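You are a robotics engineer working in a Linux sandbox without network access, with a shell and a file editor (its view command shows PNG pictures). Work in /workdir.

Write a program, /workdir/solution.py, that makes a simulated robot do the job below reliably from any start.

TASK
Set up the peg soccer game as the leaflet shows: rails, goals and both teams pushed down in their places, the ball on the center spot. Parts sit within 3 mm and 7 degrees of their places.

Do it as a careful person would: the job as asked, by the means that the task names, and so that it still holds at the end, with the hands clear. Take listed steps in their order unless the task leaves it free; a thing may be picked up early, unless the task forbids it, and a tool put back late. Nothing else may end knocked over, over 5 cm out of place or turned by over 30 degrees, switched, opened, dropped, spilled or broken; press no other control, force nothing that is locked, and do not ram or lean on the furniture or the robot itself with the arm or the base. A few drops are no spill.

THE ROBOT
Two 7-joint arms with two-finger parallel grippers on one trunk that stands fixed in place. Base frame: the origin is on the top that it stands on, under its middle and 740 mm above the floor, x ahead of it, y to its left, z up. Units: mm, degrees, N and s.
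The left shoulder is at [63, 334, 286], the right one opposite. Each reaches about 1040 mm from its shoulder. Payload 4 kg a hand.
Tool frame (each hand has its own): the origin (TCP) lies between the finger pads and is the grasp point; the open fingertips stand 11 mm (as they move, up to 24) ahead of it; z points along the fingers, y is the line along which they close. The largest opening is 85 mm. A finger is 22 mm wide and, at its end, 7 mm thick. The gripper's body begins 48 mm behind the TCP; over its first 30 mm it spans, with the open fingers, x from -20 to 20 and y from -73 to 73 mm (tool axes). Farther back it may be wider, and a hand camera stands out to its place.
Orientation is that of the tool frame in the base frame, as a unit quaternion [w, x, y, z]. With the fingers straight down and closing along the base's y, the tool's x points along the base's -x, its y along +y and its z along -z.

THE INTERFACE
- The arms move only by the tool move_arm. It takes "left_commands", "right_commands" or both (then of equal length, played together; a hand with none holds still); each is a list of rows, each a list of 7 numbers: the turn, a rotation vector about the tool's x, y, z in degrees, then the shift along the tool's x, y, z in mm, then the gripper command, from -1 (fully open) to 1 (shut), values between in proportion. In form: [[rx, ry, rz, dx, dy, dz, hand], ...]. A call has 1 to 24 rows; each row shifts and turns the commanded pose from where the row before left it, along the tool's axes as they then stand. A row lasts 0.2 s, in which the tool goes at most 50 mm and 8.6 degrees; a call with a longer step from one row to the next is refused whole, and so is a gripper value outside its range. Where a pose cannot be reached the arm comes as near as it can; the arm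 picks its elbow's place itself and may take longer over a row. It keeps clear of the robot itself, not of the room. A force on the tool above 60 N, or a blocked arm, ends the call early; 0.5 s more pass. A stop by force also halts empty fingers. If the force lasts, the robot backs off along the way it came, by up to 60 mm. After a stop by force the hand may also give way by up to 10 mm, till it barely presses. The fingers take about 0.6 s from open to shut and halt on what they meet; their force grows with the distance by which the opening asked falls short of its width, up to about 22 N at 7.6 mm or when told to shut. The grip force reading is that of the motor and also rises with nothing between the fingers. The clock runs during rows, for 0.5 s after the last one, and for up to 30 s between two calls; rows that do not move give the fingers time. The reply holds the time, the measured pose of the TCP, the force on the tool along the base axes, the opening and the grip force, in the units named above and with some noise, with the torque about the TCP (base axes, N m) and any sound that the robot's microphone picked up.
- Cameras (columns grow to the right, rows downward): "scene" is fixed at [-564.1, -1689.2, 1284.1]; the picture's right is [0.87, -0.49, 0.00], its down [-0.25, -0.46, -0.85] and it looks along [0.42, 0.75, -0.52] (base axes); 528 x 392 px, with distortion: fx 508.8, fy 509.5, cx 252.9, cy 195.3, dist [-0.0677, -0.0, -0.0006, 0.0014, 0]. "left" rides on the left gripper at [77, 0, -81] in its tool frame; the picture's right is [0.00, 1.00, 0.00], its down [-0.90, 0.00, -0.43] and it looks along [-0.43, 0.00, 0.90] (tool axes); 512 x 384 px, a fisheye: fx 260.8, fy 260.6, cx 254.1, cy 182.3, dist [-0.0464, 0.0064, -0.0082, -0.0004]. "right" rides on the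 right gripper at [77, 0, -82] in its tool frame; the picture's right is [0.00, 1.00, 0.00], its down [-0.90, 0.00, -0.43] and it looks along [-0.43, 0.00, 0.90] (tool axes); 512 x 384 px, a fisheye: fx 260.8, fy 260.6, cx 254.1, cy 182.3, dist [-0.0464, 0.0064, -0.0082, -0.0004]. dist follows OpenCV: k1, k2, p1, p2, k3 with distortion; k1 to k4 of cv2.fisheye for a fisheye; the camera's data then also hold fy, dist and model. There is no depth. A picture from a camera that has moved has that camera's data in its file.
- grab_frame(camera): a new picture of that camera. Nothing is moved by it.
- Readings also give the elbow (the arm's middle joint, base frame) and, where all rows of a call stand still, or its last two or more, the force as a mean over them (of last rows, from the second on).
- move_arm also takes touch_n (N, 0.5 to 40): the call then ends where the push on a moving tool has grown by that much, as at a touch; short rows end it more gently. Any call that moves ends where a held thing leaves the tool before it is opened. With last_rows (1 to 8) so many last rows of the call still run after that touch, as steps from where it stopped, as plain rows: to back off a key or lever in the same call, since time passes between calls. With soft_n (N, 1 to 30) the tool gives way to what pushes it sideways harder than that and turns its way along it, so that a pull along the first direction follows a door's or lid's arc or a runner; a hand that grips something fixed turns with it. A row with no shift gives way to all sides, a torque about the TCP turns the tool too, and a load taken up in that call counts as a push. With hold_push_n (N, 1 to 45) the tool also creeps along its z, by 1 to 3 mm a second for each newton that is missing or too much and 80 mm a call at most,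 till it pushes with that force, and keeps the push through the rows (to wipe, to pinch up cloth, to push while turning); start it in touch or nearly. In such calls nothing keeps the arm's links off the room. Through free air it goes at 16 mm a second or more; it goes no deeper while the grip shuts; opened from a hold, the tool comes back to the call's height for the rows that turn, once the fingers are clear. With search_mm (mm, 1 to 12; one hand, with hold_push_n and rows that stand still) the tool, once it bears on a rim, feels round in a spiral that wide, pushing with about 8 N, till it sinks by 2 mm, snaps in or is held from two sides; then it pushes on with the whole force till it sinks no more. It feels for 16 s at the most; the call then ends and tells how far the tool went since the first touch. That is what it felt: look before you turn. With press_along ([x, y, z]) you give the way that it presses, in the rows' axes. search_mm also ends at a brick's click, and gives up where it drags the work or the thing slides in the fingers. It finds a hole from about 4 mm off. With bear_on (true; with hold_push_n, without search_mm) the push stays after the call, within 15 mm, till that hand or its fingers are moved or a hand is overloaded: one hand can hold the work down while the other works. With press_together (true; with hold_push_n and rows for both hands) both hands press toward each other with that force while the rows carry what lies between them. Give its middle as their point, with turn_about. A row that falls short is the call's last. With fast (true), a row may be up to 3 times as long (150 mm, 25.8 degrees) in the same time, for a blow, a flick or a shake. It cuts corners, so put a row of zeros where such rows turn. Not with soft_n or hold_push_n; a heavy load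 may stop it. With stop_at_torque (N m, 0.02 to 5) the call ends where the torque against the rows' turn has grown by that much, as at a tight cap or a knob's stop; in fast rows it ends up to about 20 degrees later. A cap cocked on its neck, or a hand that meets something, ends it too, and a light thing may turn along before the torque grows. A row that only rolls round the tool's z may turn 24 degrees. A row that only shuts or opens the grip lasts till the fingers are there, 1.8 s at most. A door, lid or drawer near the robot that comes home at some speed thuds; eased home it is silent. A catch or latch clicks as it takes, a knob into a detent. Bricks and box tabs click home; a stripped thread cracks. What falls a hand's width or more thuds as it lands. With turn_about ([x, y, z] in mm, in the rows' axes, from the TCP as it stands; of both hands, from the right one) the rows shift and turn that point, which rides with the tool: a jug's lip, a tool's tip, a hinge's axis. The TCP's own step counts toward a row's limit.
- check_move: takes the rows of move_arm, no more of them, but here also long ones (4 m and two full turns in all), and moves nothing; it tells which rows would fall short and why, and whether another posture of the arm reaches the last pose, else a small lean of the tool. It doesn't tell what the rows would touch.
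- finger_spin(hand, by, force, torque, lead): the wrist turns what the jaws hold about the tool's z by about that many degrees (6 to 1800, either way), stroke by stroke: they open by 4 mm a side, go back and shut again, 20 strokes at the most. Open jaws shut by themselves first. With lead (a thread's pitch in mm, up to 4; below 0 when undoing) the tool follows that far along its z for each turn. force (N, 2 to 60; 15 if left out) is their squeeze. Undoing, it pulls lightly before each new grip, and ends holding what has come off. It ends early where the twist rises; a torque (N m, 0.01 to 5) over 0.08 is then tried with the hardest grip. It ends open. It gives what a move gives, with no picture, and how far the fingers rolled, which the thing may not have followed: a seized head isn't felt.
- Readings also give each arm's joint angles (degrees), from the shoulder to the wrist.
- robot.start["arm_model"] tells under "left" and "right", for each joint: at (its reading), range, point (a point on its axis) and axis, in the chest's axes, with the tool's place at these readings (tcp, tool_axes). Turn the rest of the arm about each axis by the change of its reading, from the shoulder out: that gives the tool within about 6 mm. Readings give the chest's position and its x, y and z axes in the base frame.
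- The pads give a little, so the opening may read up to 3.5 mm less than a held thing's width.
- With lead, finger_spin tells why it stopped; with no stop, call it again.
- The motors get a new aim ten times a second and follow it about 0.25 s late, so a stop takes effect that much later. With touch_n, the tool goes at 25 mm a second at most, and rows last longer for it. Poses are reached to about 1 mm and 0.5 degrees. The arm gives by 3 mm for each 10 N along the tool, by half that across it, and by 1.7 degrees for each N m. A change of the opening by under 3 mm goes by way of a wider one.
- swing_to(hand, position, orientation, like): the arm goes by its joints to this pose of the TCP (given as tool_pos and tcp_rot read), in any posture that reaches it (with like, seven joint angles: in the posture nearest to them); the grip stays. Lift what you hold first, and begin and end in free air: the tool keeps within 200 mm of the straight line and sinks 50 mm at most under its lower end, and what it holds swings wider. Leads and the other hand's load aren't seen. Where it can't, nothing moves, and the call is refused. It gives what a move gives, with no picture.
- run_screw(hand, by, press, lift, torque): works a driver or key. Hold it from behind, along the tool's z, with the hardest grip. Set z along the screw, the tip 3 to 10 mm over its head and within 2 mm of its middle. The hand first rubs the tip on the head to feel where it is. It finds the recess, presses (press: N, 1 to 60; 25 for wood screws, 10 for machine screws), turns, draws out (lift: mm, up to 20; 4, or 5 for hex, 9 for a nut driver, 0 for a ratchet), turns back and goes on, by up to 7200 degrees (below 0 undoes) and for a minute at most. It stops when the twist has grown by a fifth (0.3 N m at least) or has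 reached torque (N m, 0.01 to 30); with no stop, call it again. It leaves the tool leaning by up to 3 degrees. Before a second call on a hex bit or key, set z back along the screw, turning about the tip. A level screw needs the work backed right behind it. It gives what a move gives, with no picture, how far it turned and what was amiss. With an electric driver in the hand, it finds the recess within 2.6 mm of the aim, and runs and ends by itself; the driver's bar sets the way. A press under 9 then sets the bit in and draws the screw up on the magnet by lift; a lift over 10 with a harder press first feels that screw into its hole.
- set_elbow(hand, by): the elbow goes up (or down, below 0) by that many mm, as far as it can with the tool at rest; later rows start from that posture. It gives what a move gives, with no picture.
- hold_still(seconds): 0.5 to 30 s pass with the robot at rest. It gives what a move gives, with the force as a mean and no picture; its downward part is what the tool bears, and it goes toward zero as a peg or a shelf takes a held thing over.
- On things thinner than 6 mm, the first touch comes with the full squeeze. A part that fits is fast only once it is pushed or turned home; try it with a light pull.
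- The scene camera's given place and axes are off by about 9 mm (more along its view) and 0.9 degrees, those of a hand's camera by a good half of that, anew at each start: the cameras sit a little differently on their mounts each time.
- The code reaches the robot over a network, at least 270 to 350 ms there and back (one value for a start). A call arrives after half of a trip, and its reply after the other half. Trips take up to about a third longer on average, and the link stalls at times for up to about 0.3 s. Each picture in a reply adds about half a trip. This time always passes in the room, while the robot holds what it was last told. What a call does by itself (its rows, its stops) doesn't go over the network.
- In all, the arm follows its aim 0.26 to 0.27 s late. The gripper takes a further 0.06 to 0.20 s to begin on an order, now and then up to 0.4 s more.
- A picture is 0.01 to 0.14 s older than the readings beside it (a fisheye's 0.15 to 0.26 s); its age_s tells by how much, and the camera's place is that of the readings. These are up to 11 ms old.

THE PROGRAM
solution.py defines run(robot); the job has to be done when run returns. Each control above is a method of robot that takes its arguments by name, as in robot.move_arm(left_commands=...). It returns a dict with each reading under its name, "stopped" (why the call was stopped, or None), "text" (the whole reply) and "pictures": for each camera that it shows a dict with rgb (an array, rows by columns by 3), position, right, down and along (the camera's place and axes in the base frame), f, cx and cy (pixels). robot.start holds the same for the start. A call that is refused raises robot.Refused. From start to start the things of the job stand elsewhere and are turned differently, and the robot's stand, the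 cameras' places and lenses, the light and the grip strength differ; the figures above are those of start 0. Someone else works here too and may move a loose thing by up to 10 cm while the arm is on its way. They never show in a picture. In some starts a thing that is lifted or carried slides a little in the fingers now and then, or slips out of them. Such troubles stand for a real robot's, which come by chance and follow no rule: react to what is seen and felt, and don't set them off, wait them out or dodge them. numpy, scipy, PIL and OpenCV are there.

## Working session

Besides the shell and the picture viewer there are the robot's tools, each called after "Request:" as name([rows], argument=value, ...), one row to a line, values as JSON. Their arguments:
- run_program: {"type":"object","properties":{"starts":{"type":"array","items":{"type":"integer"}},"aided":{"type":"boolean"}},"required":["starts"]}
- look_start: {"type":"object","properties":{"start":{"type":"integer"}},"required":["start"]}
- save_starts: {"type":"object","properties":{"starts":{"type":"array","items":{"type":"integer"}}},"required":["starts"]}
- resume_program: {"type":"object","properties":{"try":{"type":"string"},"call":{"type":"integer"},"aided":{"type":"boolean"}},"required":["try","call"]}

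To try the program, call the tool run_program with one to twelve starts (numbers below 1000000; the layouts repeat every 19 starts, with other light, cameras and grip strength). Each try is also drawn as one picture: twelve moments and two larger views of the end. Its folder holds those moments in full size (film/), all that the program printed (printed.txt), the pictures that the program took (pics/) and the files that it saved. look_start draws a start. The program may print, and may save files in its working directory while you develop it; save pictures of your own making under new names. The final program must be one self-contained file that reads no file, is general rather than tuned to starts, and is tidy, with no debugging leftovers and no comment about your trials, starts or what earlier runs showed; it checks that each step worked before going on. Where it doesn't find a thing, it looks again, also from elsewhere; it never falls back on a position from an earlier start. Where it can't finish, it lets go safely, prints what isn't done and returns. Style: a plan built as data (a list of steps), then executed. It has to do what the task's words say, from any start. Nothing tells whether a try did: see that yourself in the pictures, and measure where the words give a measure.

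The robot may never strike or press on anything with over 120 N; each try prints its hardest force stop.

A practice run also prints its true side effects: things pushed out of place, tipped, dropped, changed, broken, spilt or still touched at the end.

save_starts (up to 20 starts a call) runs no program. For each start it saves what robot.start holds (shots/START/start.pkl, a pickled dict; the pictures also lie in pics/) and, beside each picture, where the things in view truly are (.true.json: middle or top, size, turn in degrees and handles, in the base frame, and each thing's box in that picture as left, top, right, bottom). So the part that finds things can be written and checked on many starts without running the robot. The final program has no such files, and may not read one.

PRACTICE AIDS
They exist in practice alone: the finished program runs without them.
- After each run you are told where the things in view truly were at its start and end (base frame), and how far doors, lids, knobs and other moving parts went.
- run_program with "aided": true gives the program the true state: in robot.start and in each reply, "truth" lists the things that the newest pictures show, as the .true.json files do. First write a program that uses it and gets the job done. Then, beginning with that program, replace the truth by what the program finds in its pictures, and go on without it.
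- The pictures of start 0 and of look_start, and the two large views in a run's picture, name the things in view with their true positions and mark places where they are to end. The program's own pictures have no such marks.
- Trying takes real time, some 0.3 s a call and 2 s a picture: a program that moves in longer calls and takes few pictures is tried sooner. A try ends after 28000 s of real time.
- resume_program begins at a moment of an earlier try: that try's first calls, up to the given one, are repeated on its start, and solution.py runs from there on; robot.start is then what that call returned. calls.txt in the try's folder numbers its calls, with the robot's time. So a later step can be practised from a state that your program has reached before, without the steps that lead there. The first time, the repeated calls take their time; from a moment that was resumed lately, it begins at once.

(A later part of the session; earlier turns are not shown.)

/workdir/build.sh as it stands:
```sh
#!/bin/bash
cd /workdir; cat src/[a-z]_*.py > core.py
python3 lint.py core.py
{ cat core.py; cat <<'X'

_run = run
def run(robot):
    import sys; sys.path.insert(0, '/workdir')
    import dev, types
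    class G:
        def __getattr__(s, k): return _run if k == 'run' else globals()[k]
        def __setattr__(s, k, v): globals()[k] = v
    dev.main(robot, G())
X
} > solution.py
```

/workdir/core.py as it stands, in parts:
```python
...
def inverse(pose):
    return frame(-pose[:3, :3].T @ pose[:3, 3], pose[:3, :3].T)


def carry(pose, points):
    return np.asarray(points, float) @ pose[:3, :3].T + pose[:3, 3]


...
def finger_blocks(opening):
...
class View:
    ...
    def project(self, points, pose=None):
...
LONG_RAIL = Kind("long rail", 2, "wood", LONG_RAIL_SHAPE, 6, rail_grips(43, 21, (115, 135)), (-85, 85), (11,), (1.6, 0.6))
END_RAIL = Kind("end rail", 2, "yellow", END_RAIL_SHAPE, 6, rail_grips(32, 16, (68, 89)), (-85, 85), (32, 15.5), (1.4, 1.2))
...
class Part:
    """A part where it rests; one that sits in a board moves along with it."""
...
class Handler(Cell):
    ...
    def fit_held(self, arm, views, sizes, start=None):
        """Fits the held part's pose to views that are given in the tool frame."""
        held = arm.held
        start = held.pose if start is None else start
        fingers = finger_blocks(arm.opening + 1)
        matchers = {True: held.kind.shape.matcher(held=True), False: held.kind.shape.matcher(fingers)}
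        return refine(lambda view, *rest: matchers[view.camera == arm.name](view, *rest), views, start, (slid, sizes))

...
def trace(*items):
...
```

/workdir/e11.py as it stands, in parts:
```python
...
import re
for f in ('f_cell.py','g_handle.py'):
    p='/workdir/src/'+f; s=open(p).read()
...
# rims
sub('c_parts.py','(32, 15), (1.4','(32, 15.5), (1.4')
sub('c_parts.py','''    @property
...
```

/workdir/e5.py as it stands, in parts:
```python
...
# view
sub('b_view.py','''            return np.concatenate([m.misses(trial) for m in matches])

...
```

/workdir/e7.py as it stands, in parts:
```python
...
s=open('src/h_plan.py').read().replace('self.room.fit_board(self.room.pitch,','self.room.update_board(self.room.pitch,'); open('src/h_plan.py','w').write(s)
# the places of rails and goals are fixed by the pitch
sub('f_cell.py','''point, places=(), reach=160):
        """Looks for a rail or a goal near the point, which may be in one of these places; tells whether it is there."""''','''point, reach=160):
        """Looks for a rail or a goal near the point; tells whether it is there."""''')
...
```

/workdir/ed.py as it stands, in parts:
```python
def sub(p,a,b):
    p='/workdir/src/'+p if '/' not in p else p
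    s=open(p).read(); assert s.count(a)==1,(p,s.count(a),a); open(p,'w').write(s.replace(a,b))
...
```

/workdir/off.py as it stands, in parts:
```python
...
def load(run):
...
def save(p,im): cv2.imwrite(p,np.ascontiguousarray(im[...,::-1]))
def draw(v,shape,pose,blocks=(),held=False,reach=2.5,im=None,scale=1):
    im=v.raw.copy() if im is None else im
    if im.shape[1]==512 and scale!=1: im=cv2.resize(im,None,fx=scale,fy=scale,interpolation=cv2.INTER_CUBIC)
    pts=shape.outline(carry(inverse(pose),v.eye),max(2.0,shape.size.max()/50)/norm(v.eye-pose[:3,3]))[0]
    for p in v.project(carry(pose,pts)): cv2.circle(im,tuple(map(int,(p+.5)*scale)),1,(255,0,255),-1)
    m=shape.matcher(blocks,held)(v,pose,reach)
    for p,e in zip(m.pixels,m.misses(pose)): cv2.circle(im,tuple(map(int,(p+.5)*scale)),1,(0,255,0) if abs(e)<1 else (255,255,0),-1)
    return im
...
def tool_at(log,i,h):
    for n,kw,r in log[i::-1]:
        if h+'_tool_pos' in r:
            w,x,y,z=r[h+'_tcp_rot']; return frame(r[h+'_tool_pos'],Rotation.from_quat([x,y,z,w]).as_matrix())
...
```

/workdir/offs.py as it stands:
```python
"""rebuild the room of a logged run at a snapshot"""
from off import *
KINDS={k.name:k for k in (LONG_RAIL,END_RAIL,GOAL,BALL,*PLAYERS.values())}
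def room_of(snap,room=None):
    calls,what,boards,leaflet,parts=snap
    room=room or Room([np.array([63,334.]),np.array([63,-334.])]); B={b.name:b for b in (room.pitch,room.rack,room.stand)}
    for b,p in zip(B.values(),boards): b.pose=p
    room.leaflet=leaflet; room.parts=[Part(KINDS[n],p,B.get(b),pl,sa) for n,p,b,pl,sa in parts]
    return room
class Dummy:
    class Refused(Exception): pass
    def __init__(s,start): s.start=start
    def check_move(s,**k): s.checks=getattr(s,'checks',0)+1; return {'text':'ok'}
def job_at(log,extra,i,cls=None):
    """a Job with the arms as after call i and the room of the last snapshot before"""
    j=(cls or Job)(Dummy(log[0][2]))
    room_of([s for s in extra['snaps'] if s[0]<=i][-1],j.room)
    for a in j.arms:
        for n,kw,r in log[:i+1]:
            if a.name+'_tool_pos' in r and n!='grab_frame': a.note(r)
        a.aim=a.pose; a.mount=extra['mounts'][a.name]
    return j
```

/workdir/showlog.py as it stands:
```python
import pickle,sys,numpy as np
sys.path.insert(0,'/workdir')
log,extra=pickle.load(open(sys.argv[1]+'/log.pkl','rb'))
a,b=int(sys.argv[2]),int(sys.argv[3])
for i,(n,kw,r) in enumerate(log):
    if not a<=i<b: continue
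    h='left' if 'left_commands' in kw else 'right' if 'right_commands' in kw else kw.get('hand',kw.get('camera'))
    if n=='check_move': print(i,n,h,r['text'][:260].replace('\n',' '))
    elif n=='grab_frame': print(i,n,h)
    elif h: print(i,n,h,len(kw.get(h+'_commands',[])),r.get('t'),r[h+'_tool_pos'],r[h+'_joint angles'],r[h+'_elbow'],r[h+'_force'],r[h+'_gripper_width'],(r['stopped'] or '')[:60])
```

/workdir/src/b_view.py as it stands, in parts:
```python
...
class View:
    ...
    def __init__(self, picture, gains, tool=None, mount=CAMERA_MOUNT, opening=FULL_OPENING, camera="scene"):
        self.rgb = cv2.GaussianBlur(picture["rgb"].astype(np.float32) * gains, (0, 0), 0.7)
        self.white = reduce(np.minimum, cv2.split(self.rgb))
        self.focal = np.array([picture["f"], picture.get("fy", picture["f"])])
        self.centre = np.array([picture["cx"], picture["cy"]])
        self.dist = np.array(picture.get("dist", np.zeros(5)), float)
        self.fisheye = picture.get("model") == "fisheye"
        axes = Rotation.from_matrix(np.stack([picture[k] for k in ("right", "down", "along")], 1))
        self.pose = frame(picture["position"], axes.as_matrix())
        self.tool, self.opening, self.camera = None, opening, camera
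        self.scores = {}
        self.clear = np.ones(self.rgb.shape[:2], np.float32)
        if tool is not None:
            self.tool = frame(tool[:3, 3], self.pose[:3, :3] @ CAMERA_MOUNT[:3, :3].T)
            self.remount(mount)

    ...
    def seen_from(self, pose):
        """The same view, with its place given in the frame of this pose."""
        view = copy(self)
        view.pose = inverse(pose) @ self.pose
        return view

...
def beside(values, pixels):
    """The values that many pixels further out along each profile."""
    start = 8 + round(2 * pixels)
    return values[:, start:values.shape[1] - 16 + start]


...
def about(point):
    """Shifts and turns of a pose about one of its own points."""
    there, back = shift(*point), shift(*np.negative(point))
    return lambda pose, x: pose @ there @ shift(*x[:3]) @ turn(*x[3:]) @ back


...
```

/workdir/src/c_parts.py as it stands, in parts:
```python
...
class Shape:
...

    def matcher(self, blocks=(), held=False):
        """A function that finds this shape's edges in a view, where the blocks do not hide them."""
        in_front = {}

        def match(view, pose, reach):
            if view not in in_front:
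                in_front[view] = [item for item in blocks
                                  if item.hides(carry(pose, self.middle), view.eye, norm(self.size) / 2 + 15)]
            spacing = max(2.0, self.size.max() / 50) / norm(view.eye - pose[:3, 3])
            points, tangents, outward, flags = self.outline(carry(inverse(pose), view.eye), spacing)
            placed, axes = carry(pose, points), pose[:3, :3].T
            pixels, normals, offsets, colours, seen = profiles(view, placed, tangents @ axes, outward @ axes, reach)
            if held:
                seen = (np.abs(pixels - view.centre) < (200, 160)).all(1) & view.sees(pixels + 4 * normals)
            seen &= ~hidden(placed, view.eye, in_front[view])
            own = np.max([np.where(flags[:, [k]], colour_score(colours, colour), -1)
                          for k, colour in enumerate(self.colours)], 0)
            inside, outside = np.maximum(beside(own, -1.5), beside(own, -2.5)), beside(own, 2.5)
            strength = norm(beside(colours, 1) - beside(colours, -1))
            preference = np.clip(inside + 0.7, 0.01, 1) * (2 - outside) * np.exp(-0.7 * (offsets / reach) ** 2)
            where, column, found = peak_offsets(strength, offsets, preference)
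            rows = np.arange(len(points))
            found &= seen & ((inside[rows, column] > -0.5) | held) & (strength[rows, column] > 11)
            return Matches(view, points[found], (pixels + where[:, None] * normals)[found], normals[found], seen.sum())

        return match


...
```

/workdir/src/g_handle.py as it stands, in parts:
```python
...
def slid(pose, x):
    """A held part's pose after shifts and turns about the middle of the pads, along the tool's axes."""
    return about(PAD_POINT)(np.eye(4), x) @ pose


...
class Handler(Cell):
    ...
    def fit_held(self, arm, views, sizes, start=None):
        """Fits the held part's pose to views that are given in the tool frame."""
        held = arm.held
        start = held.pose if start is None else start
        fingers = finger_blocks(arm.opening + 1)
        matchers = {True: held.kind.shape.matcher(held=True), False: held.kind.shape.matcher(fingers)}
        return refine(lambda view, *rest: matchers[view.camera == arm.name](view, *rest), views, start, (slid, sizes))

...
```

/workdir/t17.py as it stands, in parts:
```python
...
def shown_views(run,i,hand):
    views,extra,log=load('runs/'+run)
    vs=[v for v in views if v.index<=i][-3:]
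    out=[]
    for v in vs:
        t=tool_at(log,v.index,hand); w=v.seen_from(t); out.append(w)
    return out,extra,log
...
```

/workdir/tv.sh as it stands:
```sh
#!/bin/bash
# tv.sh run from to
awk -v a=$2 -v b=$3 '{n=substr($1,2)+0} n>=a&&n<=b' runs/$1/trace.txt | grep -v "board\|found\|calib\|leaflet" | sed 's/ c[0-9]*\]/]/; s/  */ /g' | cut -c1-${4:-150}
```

View /workdir/v/s.png

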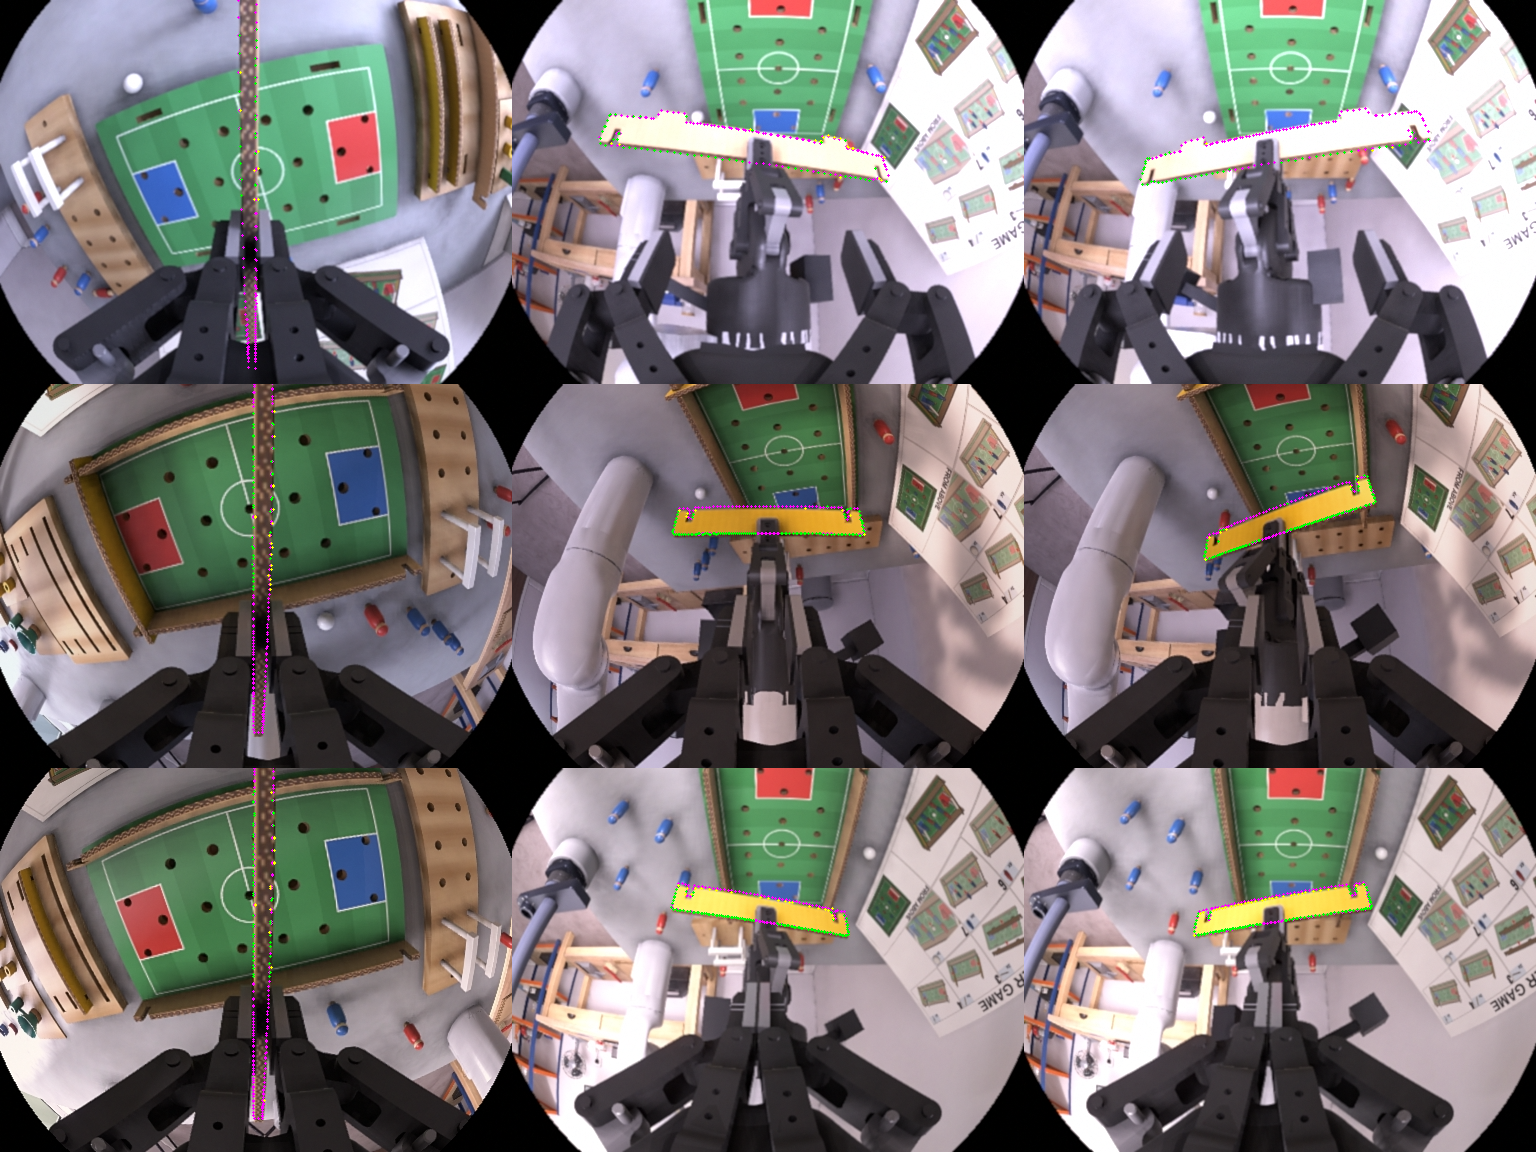

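```bash
cd /workdir; cat > t18.py <<'X'
from t17 import *
rows=[]
for run,i,hand,kind in (('023_start104',189,'right',END_RAIL),('023_start110',167,'right',END_RAIL),('023_start24',116,'right',LONG_RAIL)):
    vs,extra,log=shown_views(run,i,hand)
    j=job_at(log,extra,i); arm=[a for a in j.arms if a.name==hand][0]
    arm.held=Part(kind,kind.grips[0].pose)
    f=j.fit_held(arm,vs,(6,.3,6,.03,10,.3))
    v=vs[1]; c=v.project(carry(f.pose,kind.shape.middle))
    im=draw(v,kind.shape,f.pose,finger_blocks(7),False,scale=5)
    x,y=(c*5).astype(int); rows.append(im[y-170:y+170,x-750:x+750])
    print(v.rgb[int(c[1]),int(c[0])+40],v.raw[int(c[1]),int(c[0])+40])
save('v/s.png',np.vstack(rows))
X
python3 t18.py
```

```text
[205.69 172.59  43.4 ] [228 164  41]
[239.79 212.    77.79] [254 206  76]
[255.98 272.8  229.38] [255 255 246]
```

View /workdir/v/s.png

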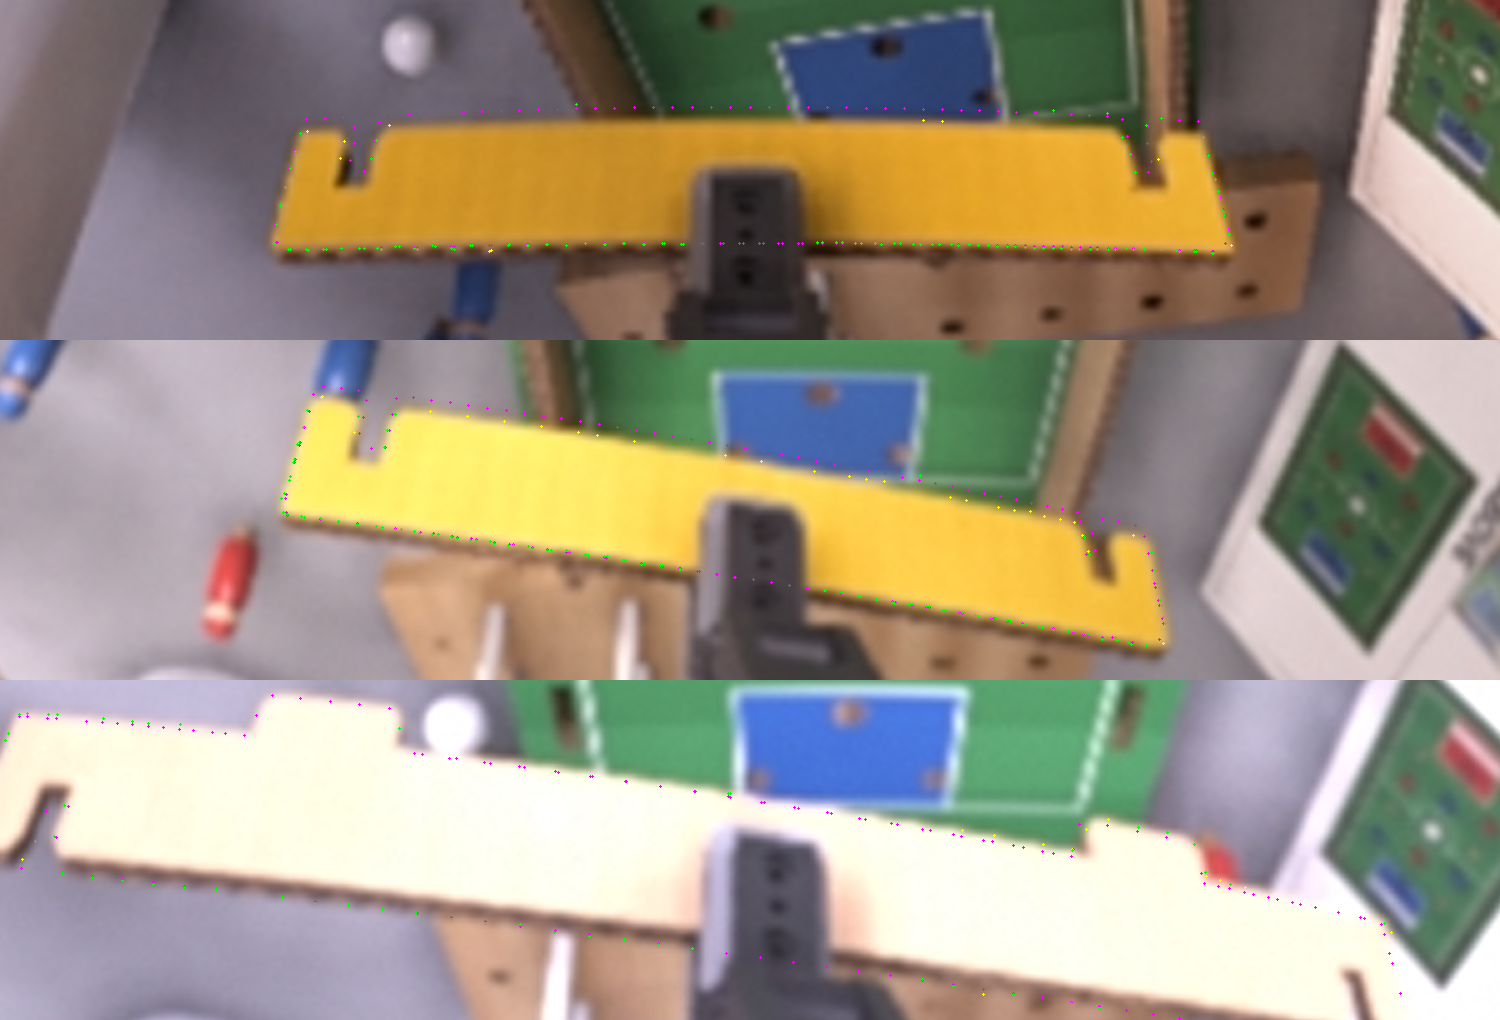

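```bash
cd /workdir; ./tv.sh 023_start108 200 3000 | grep -v "in place\|no way\|own view\|push\|closed\|refit" | head -90; cat runs/023_start108/printed.txt
```

```text
[202 t359] touch 14.70 [-0.51 -1.89] 0.00 [0.3 0.3 0.6] [0.03 0.01 0.02]
[206 t370] touch 1.00 [-0. 0.4] 0.00 [-0.39 1.8 -1. ] [ 0.01 0.01 -0.1 ]
[211 t377] === step end rail at the blue end
[214 t383] pick end rail left [377.6 261.57 44.49] (-0.21 [-0. 0.]) 0.00 6
[229 t409] shown 0.84 330 [0.07 0.14 0.01] [ 0.01 -0.33 -0.25]
[238 t429] touch 3.56 [-0.31 -1.41] 0.04 [-0.5 0.1 1.7] [ 0.01 -0.05 -0.03]
[248 t449] finger on left [-0.35 -0.86 -0.4 ] [-0.4 -0.3 0.2]
[248 t449] pressed -0.42
[261 t473] === step goal at the red end
[267 t495] pick goal left [ 290.5 -210.89 82.45] (0.12 [-0. -0.]) 0.00 10
[280 t520] touch 0.10 [-0.07 -0.63] -0.14 [0.9 0.8 0.8] [ 0.08 -0.03 -0. ]
[285 t527] === step goal at the blue end
[287 t532] pick goal left [ 290.39 -258.31 82.45] (0.04 [-0. -0.]) 0.00 10
[296 t548] STOP stopped in row 7 (left hand): the held thing left the tool; the commanded pose is now the measured one
[297 t549] look for goal [ 311.55 -231.75 150. ]
[313 t582] fallen goal [ 254.44 -138.62 30.71] [ 0.05 -1. -0. ] [-0.66 -0.03 -0.75] 0.79 289
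[329 t639] fallen goal [ 254.93 -138.84 30.03] [ 0.05 -1. -0. ] [-0.66 -0.03 -0.75] 0.81 235
[329 t639] trouble: the goal slipped out of the fingers
[342 t677] === step goal at the blue end
[345 t691] pick goal left [ 248.67 -139.16 38.3 ] (2.75 [ 2.44 -48.2 ]) 10.00 64
[359 t722] hand over left [390.8 -2.8 129. ] (90.09 [-44.9 -0.2]) 0.00 10
[362 t724] seen 0.80 168 [-0.41 -0.37 0.08] [-0.49 0.8 0.02]
[379 t756] shown 0.94 349 [ 0.41 -0.18 -0.75] [-0.01 -0.53 0.25]
[387 t772] touch -0.27 [-0.16 0.23] -0.21 [0.9 0.2 1.8] [ 0.01 -0.03 0.04]
[392 t778] === step red player at (0, 85)
[395 t786] pick red player right [203.91 -30.82 41.81] (22.37 [-3.81 9.25]) 0.83 18
[410 t813] touch -0.50 [-0.36 -0.2 ] 0.22 [-0.68 -0.73 -0.4 ] [-0.01 0.01 -0. ]
[415 t820] === step red player at (-48, 20)
[431 t853] pick red player right [ 158.3 -270.43 41.89] (32.23 [-20.27 32.14]) 3.17 18
[441 t867] INJECT drop red player row 9 of 14 
[443 t873] look for red player [262.12 -78.03 125. ]
[455 t898] trouble: the red player slipped out of the fingers
[469 t930] === step red player at (-48, 20)
[472 t945] pick red player left [223.42 -64.45 26.11] (2.92 [ 2.65 -51.93]) 4.17 18
[477 t951] look for red player [238.1 -63.93 9. ]
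[491 t980] trouble: the fingers met something beside the red player
[504 t1007] === step red player at (-48, 20)
[511 t1036] pick red player left [223.55 -64.06 26.11] (2.58 [ 2.34 -51.95]) 4.17 18
[516 t1043] look for red player [238.15 -64.04 9. ]
[530 t1072] trouble: the fingers met something beside the red player
[543 t1100] === step red player at (-48, 20)
[550 t1130] pick red player left [223.49 -64.1 26.11] (2.45 [ 2.22 -51.95]) 4.17 18
[555 t1137] look for red player [237.95 -64.12 9. ]
[569 t1166] trouble: the fingers met something beside the red player
[582 t1193] === step red player at (-48, 20)
[589 t1223] pick red player left [223.52 -64.22 26.11] (2.79 [ 2.54 -51.94]) 4.17 18
[594 t1231] look for red player [238.11 -64.19 9. ]
[608 t1260] trouble: the fingers met something beside the red player
[621 t1286] === step red player at (-48, 20)
[628 t1318] pick red player left [223.59 -63.87 26.11] (2.27 [ 2.06 -51.96]) 4.17 18
[633 t1325] look for red player [237.8 -64.02 9. ]
[647 t1354] trouble: the fingers met something beside the red player
[660 t1381] === step red player at (-48, 20)
[667 t1412] pick red player left [223.68 -64.23 26.11] (2.72 [ 2.47 -51.94]) 4.17 18
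[672 t1419] look for red player [237.78 -63.85 9. ]
[686 t1448] trouble: the fingers met something beside the red player
[699 t1474] === step red player at (-48, 20)
[706 t1506] pick red player left [223.6 -63.86 26.11] (2.47 [ 2.25 -51.95]) 4.17 18
[711 t1512] look for red player [237.99 -64.39 9. ]
[725 t1541] trouble: the fingers met something beside the red player
[738 t1568] === step red player at (-48, 20)
[745 t1599] pick red player left [223.7 -64.09 26.11] (2.49 [ 2.26 -51.95]) 4.17 18
[750 t1606] look for red player [237.84 -63.98 9. ]
[764 t1635] trouble: the fingers met something beside the red player
Stopped: the red player at (-48, 20) cannot be set.
Not done: red player at (-48, 20), red player at (48, 60), red player at (0, -40), blue player at (0, -85), blue player at (-48, -60), blue player at (48, -20), blue player at (0, 40), ball on the center spot
```

View /workdir/runs/023_start108/film.png

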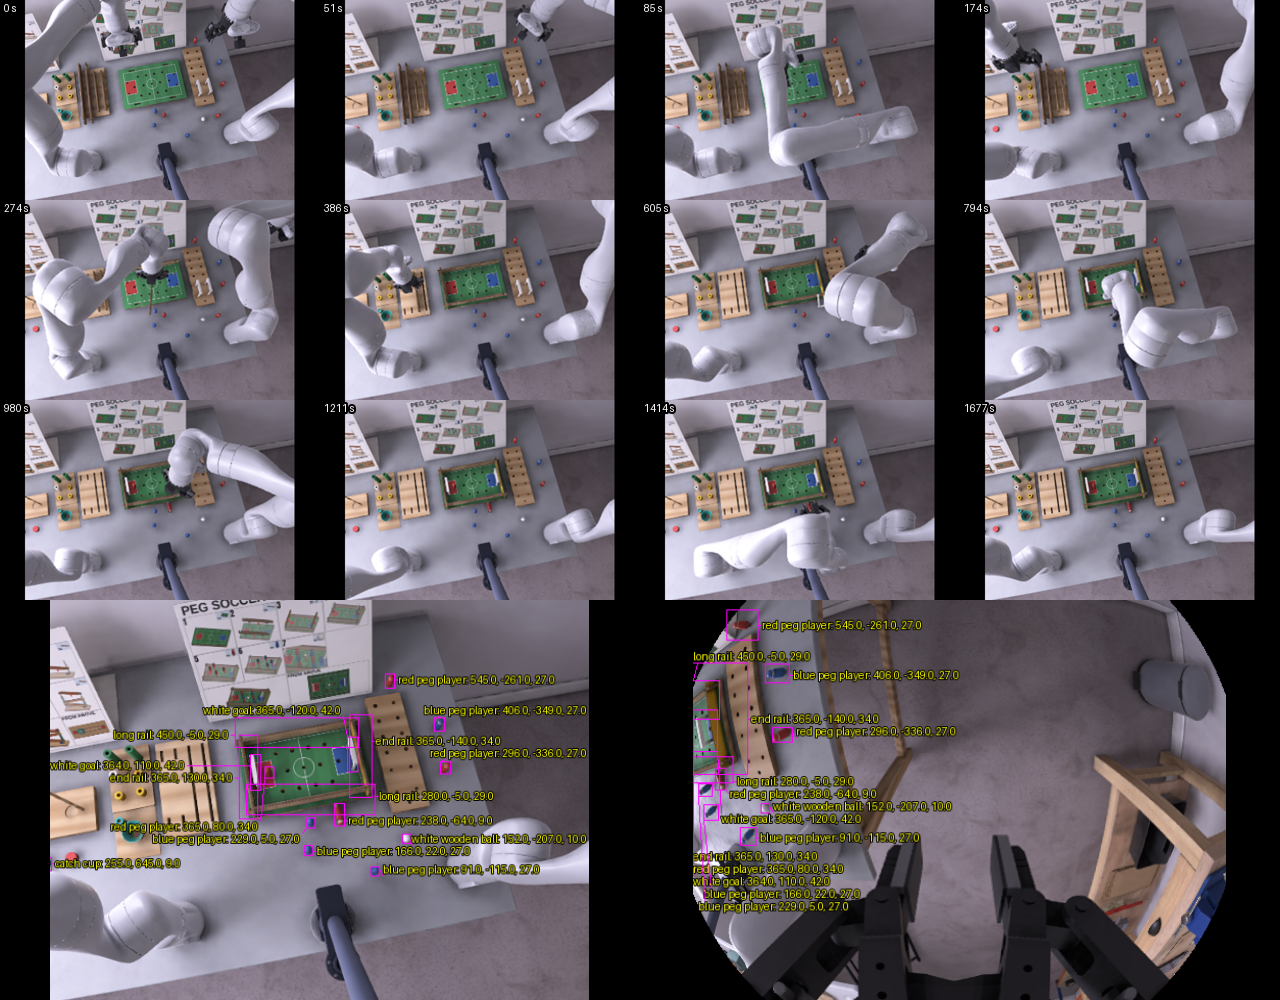

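```bash
cd /workdir; python3 showlog.py runs/023_start108 469 479; python3 showlog.py runs/023_start108 510 517; python3 - <<'X'
import pickle
log,extra=pickle.load(open('/workdir/runs/023_start108/log.pkl','rb'))
for i in (476,515,554): print(log[i][2]['text'][:700],'\n')
X
```

```text
469 grab_frame left
470 check_move left every row is in reach
471 move_arm left 15 942.5 [223.6, -62.4, 125.4] [75.7, 48.8, -37.8, 112.4, 73.9, 84.8, -162.5] [144.0, 25.5, 565.4] [-0.4, 0.2, -0.1] 80.0 
472 move_arm left 6 944.6 [224.4, -66.0, 72.5] [77.0, 56.0, -35.5, 111.9, 78.2, 83.2, -168.3] [145.7, -2.6, 526.4] [-0.4, -0.6, 0.1] 80.0 
473 move_arm left 2 946.2 [224.4, -66.0, 72.6] [77.0, 56.0, -35.5, 111.9, 78.2, 83.2, -168.3] [145.7, -2.6, 526.4] [-0.3, -0.2, 0.5] 33.6 
474 grab_frame left
475 move_arm left 2 948.0 [223.1, -64.8, 74.1] [77.1, 55.5, -35.6, 113.6, 79.4, 82.7, -168.6] [142.3, -4.5, 526.8] [0.6, -1.1, -0.7] 33.6 
476 move_arm left 12 949.0 [223.3, -64.8, 72.5] [77.2, 55.7, -35.5, 113.5, 79.5, 82.6, -168.7] [145.4, -5.6, 526.3] [0.0, 0.1, -0.5] 33.6 
477 move_arm left 6 951.0 [223.4, -63.5, 122.4] [75.8, 48.8, -37.8, 113.7, 75.3, 83.9, -162.8] [144.0, 27.1, 566.5] [-0.7, -0.6, -0.8] 33.6 
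478 check_move left every row is in reach
510 move_arm left 17 1032.9 [223.0, -61.4, 249.4] [70.1, 35.2, -46.3, 107.3, 66.5, 93.0, -146.3] [146.5, 108.1, 635.5] [0.0, -0.2, 0.2] 33.6 
511 move_arm left 12 1036.1 [226.2, -64.4, 74.4] [76.0, 56.7, -37.2, 112.3, 79.1, 85.1, -168.9] [152.8, -5.2, 520.8] [0.4, 0.0, 0.6] 33.6 
512 move_arm left 2 1037.4 [226.2, -64.5, 74.5] [76.0, 56.6, -37.2, 112.3, 79.1, 85.1, -168.9] [152.8, -5.2, 520.8] [-0.4, 0.5, -0.3] 33.6 
513 grab_frame left
514 move_arm left 2 1039.1 [226.1, -64.3, 74.4] [76.0, 56.5, -37.2, 113.2, 79.9, 84.8, -169.0] [151.7, -7.9, 520.3] [-0.2, -0.5, 0.2] 33.6 
515 move_arm left 12 1041.0 [225.4, -63.8, 57.3] [75.5, 59.6, -38.1, 113.0, 81.8, 85.9, -171.3] [156.2, -19.8, 502.9] [-0.7, -0.9, 0.3] 33.6 
516 move_arm left 6 1043.0 [224.3, -64.4, 105.2] [74.2, 53.0, -40.5, 113.1, 77.6, 86.9, -165.3] [156.2, 10.8, 540.7] [0.9, 0.6, 0.4] 33.6 
t: 949.0
left_tool_pos: [223.3, -64.8, 72.5]
left_tcp_rot: [-0.003, 0.9, 0.01, 0.435]
left_force: [0.0, 0.1, -0.5]
left_ft_torque: [0.01, 0.01, 0.02]
left_gripper_width: 33.6
left_finger_force: 0.2
left_joint angles: [77.2, 55.7, -35.5, 113.5, 79.5, 82.6, -168.7]
left_elbow: [145.4, -5.6, 526.3]
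left hand out of reach, approached as far as the arm can: row 1 (row 1: the arm would meet the robot's body; short by 3.0 mm and 0.0 degrees)
right_tool_pos: [256.7, -645.5, 337.2]
right_tcp_rot: [0.0, 0.971, -0.239, 0.002]
right_force: [-0.1, -0.6, 0.9]
right_ft_torque: [0.0, 0.03, -0.01]
right_gripper_width: 34.0
right_finger_force: 0.0
right_joint angles: [1.3, 18.5, 80.6, 93.4, -18.6, 83.6, 53.2] 

t: 1041.0
left_tool_pos: [225.4, -63.8, 57.3]
left_tcp_rot: [-0.005, 0.898, 0.015, 0.44]
left_force: [-0.7, -0.9, 0.3]
left_ft_torque: [0.01, 0.02, -0.02]
left_gripper_width: 33.6
left_finger_force: 0.0
left_joint angles: [75.5, 59.6, -38.1, 113.0, 81.8, 85.9, -171.3]
left_elbow: [156.2, -19.8, 502.9]
left hand out of reach, approached as far as the arm can: row 5 (row 5: the arm would meet the robot's body; short by 5.0 mm and 0.0 degrees)
right_tool_pos: [257.7, -643.3, 335.7]
right_tcp_rot: [-0.002, 0.998, -0.07, -0.001]
right_force: [-0.6, 0.1, -0.1]
right_ft_torque: [0.01, 0.04, -0.01]
right_gripper_width: 34.0
right_finger_force: 0.0
right_joint angles: [-19.9, 9.8, 45.9, 93.1, -7.2, 8 

t: 1134.7
left_tool_pos: [222.3, -64.2, 75.1]
left_tcp_rot: [-0.004, 0.9, 0.009, 0.436]
left_force: [0.1, 0.0, -0.4]
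left_ft_torque: [-0.01, -0.03, -0.02]
left_gripper_width: 33.6
left_finger_force: 0.0
left_joint angles: [64.9, 68.4, -58.9, 113.2, 87.8, 105.2, -171.3]
left_elbow: [235.3, -18.4, 446.5]
left hand out of reach, approached as far as the arm can: row 1 (row 1: the arm would meet the robot's body; short by 5.0 mm and 0.0 degrees)
right_tool_pos: [258.0, -642.2, 336.2]
right_tcp_rot: [0.001, 0.997, -0.071, -0.001]
right_force: [-0.1, 0.7, 0.2]
right_ft_torque: [-0.03, -0.02, 0.0]
right_gripper_width: 34.0
right_finger_force: 0.1
right_joint angles: [-47.1, 8.1, 12.5, 92.4, -1.6, 7 
```

```bash
cd /workdir; python3 - <<'X'
from ed import *
sub('b_view.py','''        self.white = reduce(np.minimum, cv2.split(self.rgb))
''','''        self.white = reduce(np.minimum, cv2.split(self.rgb))
        self.full_red = 250 * gains[0]
''')
sub('c_parts.py','''    def matcher(self, blocks=(), held=False):
        """A function that finds this shape's edges in a view, where the blocks do not hide them."""
''','''    def matcher(self, blocks=(), held=False, glare=False):
        """A function that finds this shape's edges in a view, where the blocks do not hide them.

        held: the shape is in the camera's own hand; glare: overexposed pixels may belong to it."""
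''')
sub('c_parts.py','''            inside, outside = np.maximum(beside(own, -1.5)''','''            own = np.where(glare & (colours[..., 0] > view.full_red), np.maximum(own, 0), own)
            inside, outside = np.maximum(beside(own, -1.5)''')
sub('g_handle.py','''        matchers = {True: held.kind.shape.matcher(held=True), False: held.kind.shape.matcher(fingers)}
''','''        matchers = {True: held.kind.shape.matcher(held=True), False: held.kind.shape.matcher(fingers, glare=True)}
''')
X
./build.sh
cat > t19.py <<'X'
from offs import *
import glob,sys
loose=(6,.3,6,.03,10,.3)
for run in sorted(glob.glob('runs/023_*')+glob.glob('runs/021_*'))[int(sys.argv[1])::2]:
    L=open(run+'/trace.txt').read().split('\n'); ev=[]; last=None
    for l in L:
        m=re.match(r'\[(\d+) .*?\] pick (\w+ rail) (\w+) .* 0.00 6$',l)
        if m: last=(m[2],m[3])
        elif '] pick' in l or 'hand over' in l: last=None
        m=re.match(r'\[(\d+) .*?\] shown (.*)',l)
        if m and last: ev.append((int(m[1]),*last,m[2])); last=None
    views,extra,log=load(run)
    for i,kn,hand,txt in ev:
        kind=KINDS[kn]; vs=[v.seen_from(tool_at(log,v.index,hand)) for v in [v for v in views if v.index<=i][-3:]]
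        j=job_at(log,extra,i); arm=[a for a in j.arms if a.name==hand][0]; arm.held=Part(kind,kind.grips[0].pose); P=arm.held.pose
        fits=[j.fit_held(arm,vs,loose,slid(P,(0,0,z,0,0,0))) for z in (0,-5,5)]
        b=max(fits,key=lambda f:f.share)
        s=' '.join(f'{f.share:.2f}/{(inverse(P)@f.pose)[2,3]:5.1f}' for f in fits)
        if kind is END_RAIL:
            fl=j.fit_held(arm,vs,loose,about(kind.shape.middle)(b.pose,(0,0,0,180,0,0))); s+=f'  flipped {fl.share:.2f} {fl.hits} vs {b.hits}'
        print(run[5:],i,kn,hand,s,flush=True)
X
(python3 t19.py 0 > /tmp/a0.txt &) ; python3 t19.py 1 > /tmp/a1.txt; sleep 15; cat /tmp/a0.txt /tmp/a1.txt | sort -k3,3 -s
```

```text
attr? other T 628
021_start19 179 end rail right 0.67/ -4.4 0.89/  0.1 0.67/ -4.4  flipped 0.86 318 vs 349
021_start19 214 end rail right 0.68/ -3.9 0.91/  0.5 0.68/ -3.9  flipped 0.87 320 vs 357
021_start22 172 end rail right 0.71/ -4.4 0.88/  0.3 0.71/ -4.5  flipped 0.84 285 vs 336
021_start22 204 end rail right 0.70/ -3.9 0.90/  0.6 0.70/ -3.9  flipped 0.86 291 vs 349
021_start26 182 end rail right 0.66/ -2.5 0.78/ -0.3 0.67/ -4.4  flipped 0.85 308 vs 315
021_start26 215 end rail right 0.65/ -2.6 0.66/ -2.0 0.65/ -4.2  flipped 0.83 301 vs 268
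021_start29 155 end rail right 0.72/ -3.7 0.72/ -3.6 0.72/ -3.6  flipped 0.79 282 vs 291
021_start29 197 end rail right 0.72/ -4.6 0.66/ -2.4 0.72/ -4.6  flipped 0.77 280 vs 290
021_start32 245 end rail right 0.61/ -2.8 0.90/ -0.0 0.69/ -4.4  flipped 0.85 296 vs 338
021_start32 291 end rail left 0.82/ -0.6 0.82/ -0.6 0.81/ -0.7  flipped 0.79 278 vs 318
021_start35 160 end rail right 0.71/ -3.2 0.66/ -1.3 0.68/ -3.2  flipped 0.83 292 vs 280
021_start35 204 end rail right 0.66/ -2.1 0.64/ -1.4 0.68/ -3.6  flipped 0.82 292 vs 267
023_start102 151 end rail left 0.83/ -0.3 0.83/ -0.3 0.82/ -0.4  flipped 0.80 278 vs 327
023_start102 184 end rail left 0.84/  0.8 0.84/  0.8 0.85/  0.8  flipped 0.81 271 vs 322
023_start106 197 end rail left 0.86/ -0.4 0.86/ -0.4 0.86/ -0.4  flipped 0.85 304 vs 337
023_start106 229 end rail left 0.88/  0.6 0.88/  0.5 0.88/  0.5  flipped 0.86 306 vs 336
023_start110 167 end rail right 0.70/ -3.1 0.70/ -3.1 0.68/ -2.8  flipped 0.85 298 vs 283
023_start115 179 end rail right 0.68/ -3.1 0.90/ -0.4 0.71/ -5.0  flipped 0.85 300 vs 352
021_start20 154 end rail right 0.72/ -6.1 0.83/ -2.0 0.72/ -6.1  flipped 0.80 282 vs 328
021_start20 196 end rail right 0.72/ -4.4 0.71/ -1.9 0.72/ -4.4  flipped 0.81 286 vs 281
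021_start28 189 end rail left 0.84/  0.6 0.84/  0.6 0.83/  0.6  flipped 0.83 292 vs 325
021_start30 157 end rail right 0.68/ -0.5 0.70/ -0.4 0.69/ -2.5  flipped 0.83 292 vs 275
021_start30 191 end rail right 0.65/ -1.8 0.87/  0.7 0.68/ -3.8  flipped 0.83 293 vs 342
021_start33 177 end rail right 0.73/ -2.3 0.73/ -2.3 0.74/ -2.4  flipped 0.84 295 vs 295
021_start33 209 end rail right 0.73/ -3.1 0.73/ -3.1 0.73/ -3.1  flipped 0.85 297 vs 291
021_start37 148 end rail right 0.66/ -3.9 0.87/  0.2 0.67/ -3.9  flipped 0.89 316 vs 351
021_start37 181 end rail right 0.70/ -2.9 0.50/ -2.0 0.70/ -2.9  flipped 0.86 305 vs 284
023_start104 152 end rail left 0.85/  0.2 0.82/ -0.0 0.83/  0.2  flipped 0.79 274 vs 320
023_start104 189 end rail right 0.72/ -5.2 0.83/ -1.2 0.72/ -5.2  flipped 0.83 281 vs 310
023_start108 193 end rail left 0.85/ -1.0 0.83/ -1.1 0.83/ -1.1  flipped 0.80 281 vs 336
023_start108 229 end rail left 0.85/  0.7 0.84/  0.7 0.86/  0.6  flipped 0.81 285 vs 338
023_start112 152 end rail left 0.86/  0.2 0.85/  0.2 0.85/  0.2  flipped 0.81 283 vs 340
023_start112 188 end rail left 0.87/ -0.2 0.87/ -0.2 0.87/ -0.2  flipped 0.83 293 vs 349
021_start19 108 long rail right 0.92/  0.3 0.92/  0.3 0.92/  0.3
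021_start19 138 long rail right 0.93/ -0.7 0.92/ -0.7 0.93/ -0.7
021_start22 85 long rail left 0.87/  0.1 0.86/  0.1 0.87/  0.1
021_start22 127 long rail left 0.87/ -1.1 0.87/ -1.1 0.88/ -1.4
021_start26 83 long rail right 0.90/  0.3 0.90/  0.3 0.91/  0.4
021_start26 128 long rail left 0.90/ -0.0 0.91/ -0.0 0.90/ -0.0
021_start29 83 long rail right 0.87/ -0.9 0.87/ -0.8 0.87/ -0.9
021_start29 113 long rail right 0.90/ -0.6 0.90/ -0.6 0.90/ -0.6
021_start32 154 long rail left 0.86/  0.4 0.86/  0.4 0.86/  0.4
021_start32 196 long rail left 0.88/ -0.9 0.87/ -0.9 0.89/ -0.9
021_start35 77 long rail right 0.88/ -0.3 0.87/ -0.3 0.87/ -0.3
021_start35 118 long rail right 0.90/  0.7 0.88/  0.8 0.89/  0.6
023_start102 83 long rail right 0.93/ -0.3 0.93/ -0.3 0.93/ -0.3
023_start102 117 long rail left 0.91/  0.4 0.92/  0.4 0.92/  0.4
023_start106 133 long rail left 0.91/ -0.7 0.90/ -0.7 0.90/ -0.7
023_start106 166 long rail left 0.94/  0.0 0.94/  0.0 0.94/  0.0
023_start110 85 long rail left 0.90/ -3.4 0.89/ -3.4 0.90/ -3.4
023_start110 116 long rail left 0.89/ -1.4 0.89/ -1.4 0.89/ -1.4
023_start115 118 long rail right 0.93/  0.9 0.93/  1.0 0.93/  0.9
023_start115 148 long rail right 0.95/ -0.3 0.95/ -0.3 0.95/ -0.3
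021_start20 83 long rail right 0.90/  0.2 0.90/  0.2 0.90/  0.2
021_start20 113 long rail right 0.89/ -0.5 0.89/ -0.5 0.90/ -0.5
021_start28 110 long rail right 0.88/ -1.2 0.89/ -1.2 0.87/ -1.2
021_start30 77 long rail right 0.93/ -0.7 0.93/ -0.7 0.92/ -0.7
021_start30 112 long rail left 0.88/  0.8 0.88/  0.7 0.89/  0.8
021_start33 85 long rail left 0.88/  1.0 0.87/  1.0 0.88/  1.0
021_start33 128 long rail left 0.90/ -1.7 0.90/ -1.6 0.90/ -1.7
021_start37 77 long rail right 0.92/  1.4 0.92/  1.4 0.93/  1.3
021_start37 117 long rail right 0.91/  0.0 0.91/  0.0 0.91/  0.0
023_start104 84 long rail right 0.93/  0.4 0.93/  0.4 0.93/  0.4
023_start108 121 long rail left 0.88/  1.1 0.87/  1.1 0.88/  1.1
023_start108 161 long rail left 0.87/ -0.4 0.86/ -0.5 0.87/ -0.5
023_start112 83 long rail right 0.91/ -2.5 0.91/ -2.3 0.90/ -2.5
023_start112 120 long rail left 0.87/  1.0 0.88/  1.0 0.87/  1.0
023_start24 116 long rail right 0.68/ -2.2 0.69/ -2.2 0.68/ -2.2
023_start24 523 long rail left 0.82/  1.3 0.83/  1.3 0.82/  1.3
```

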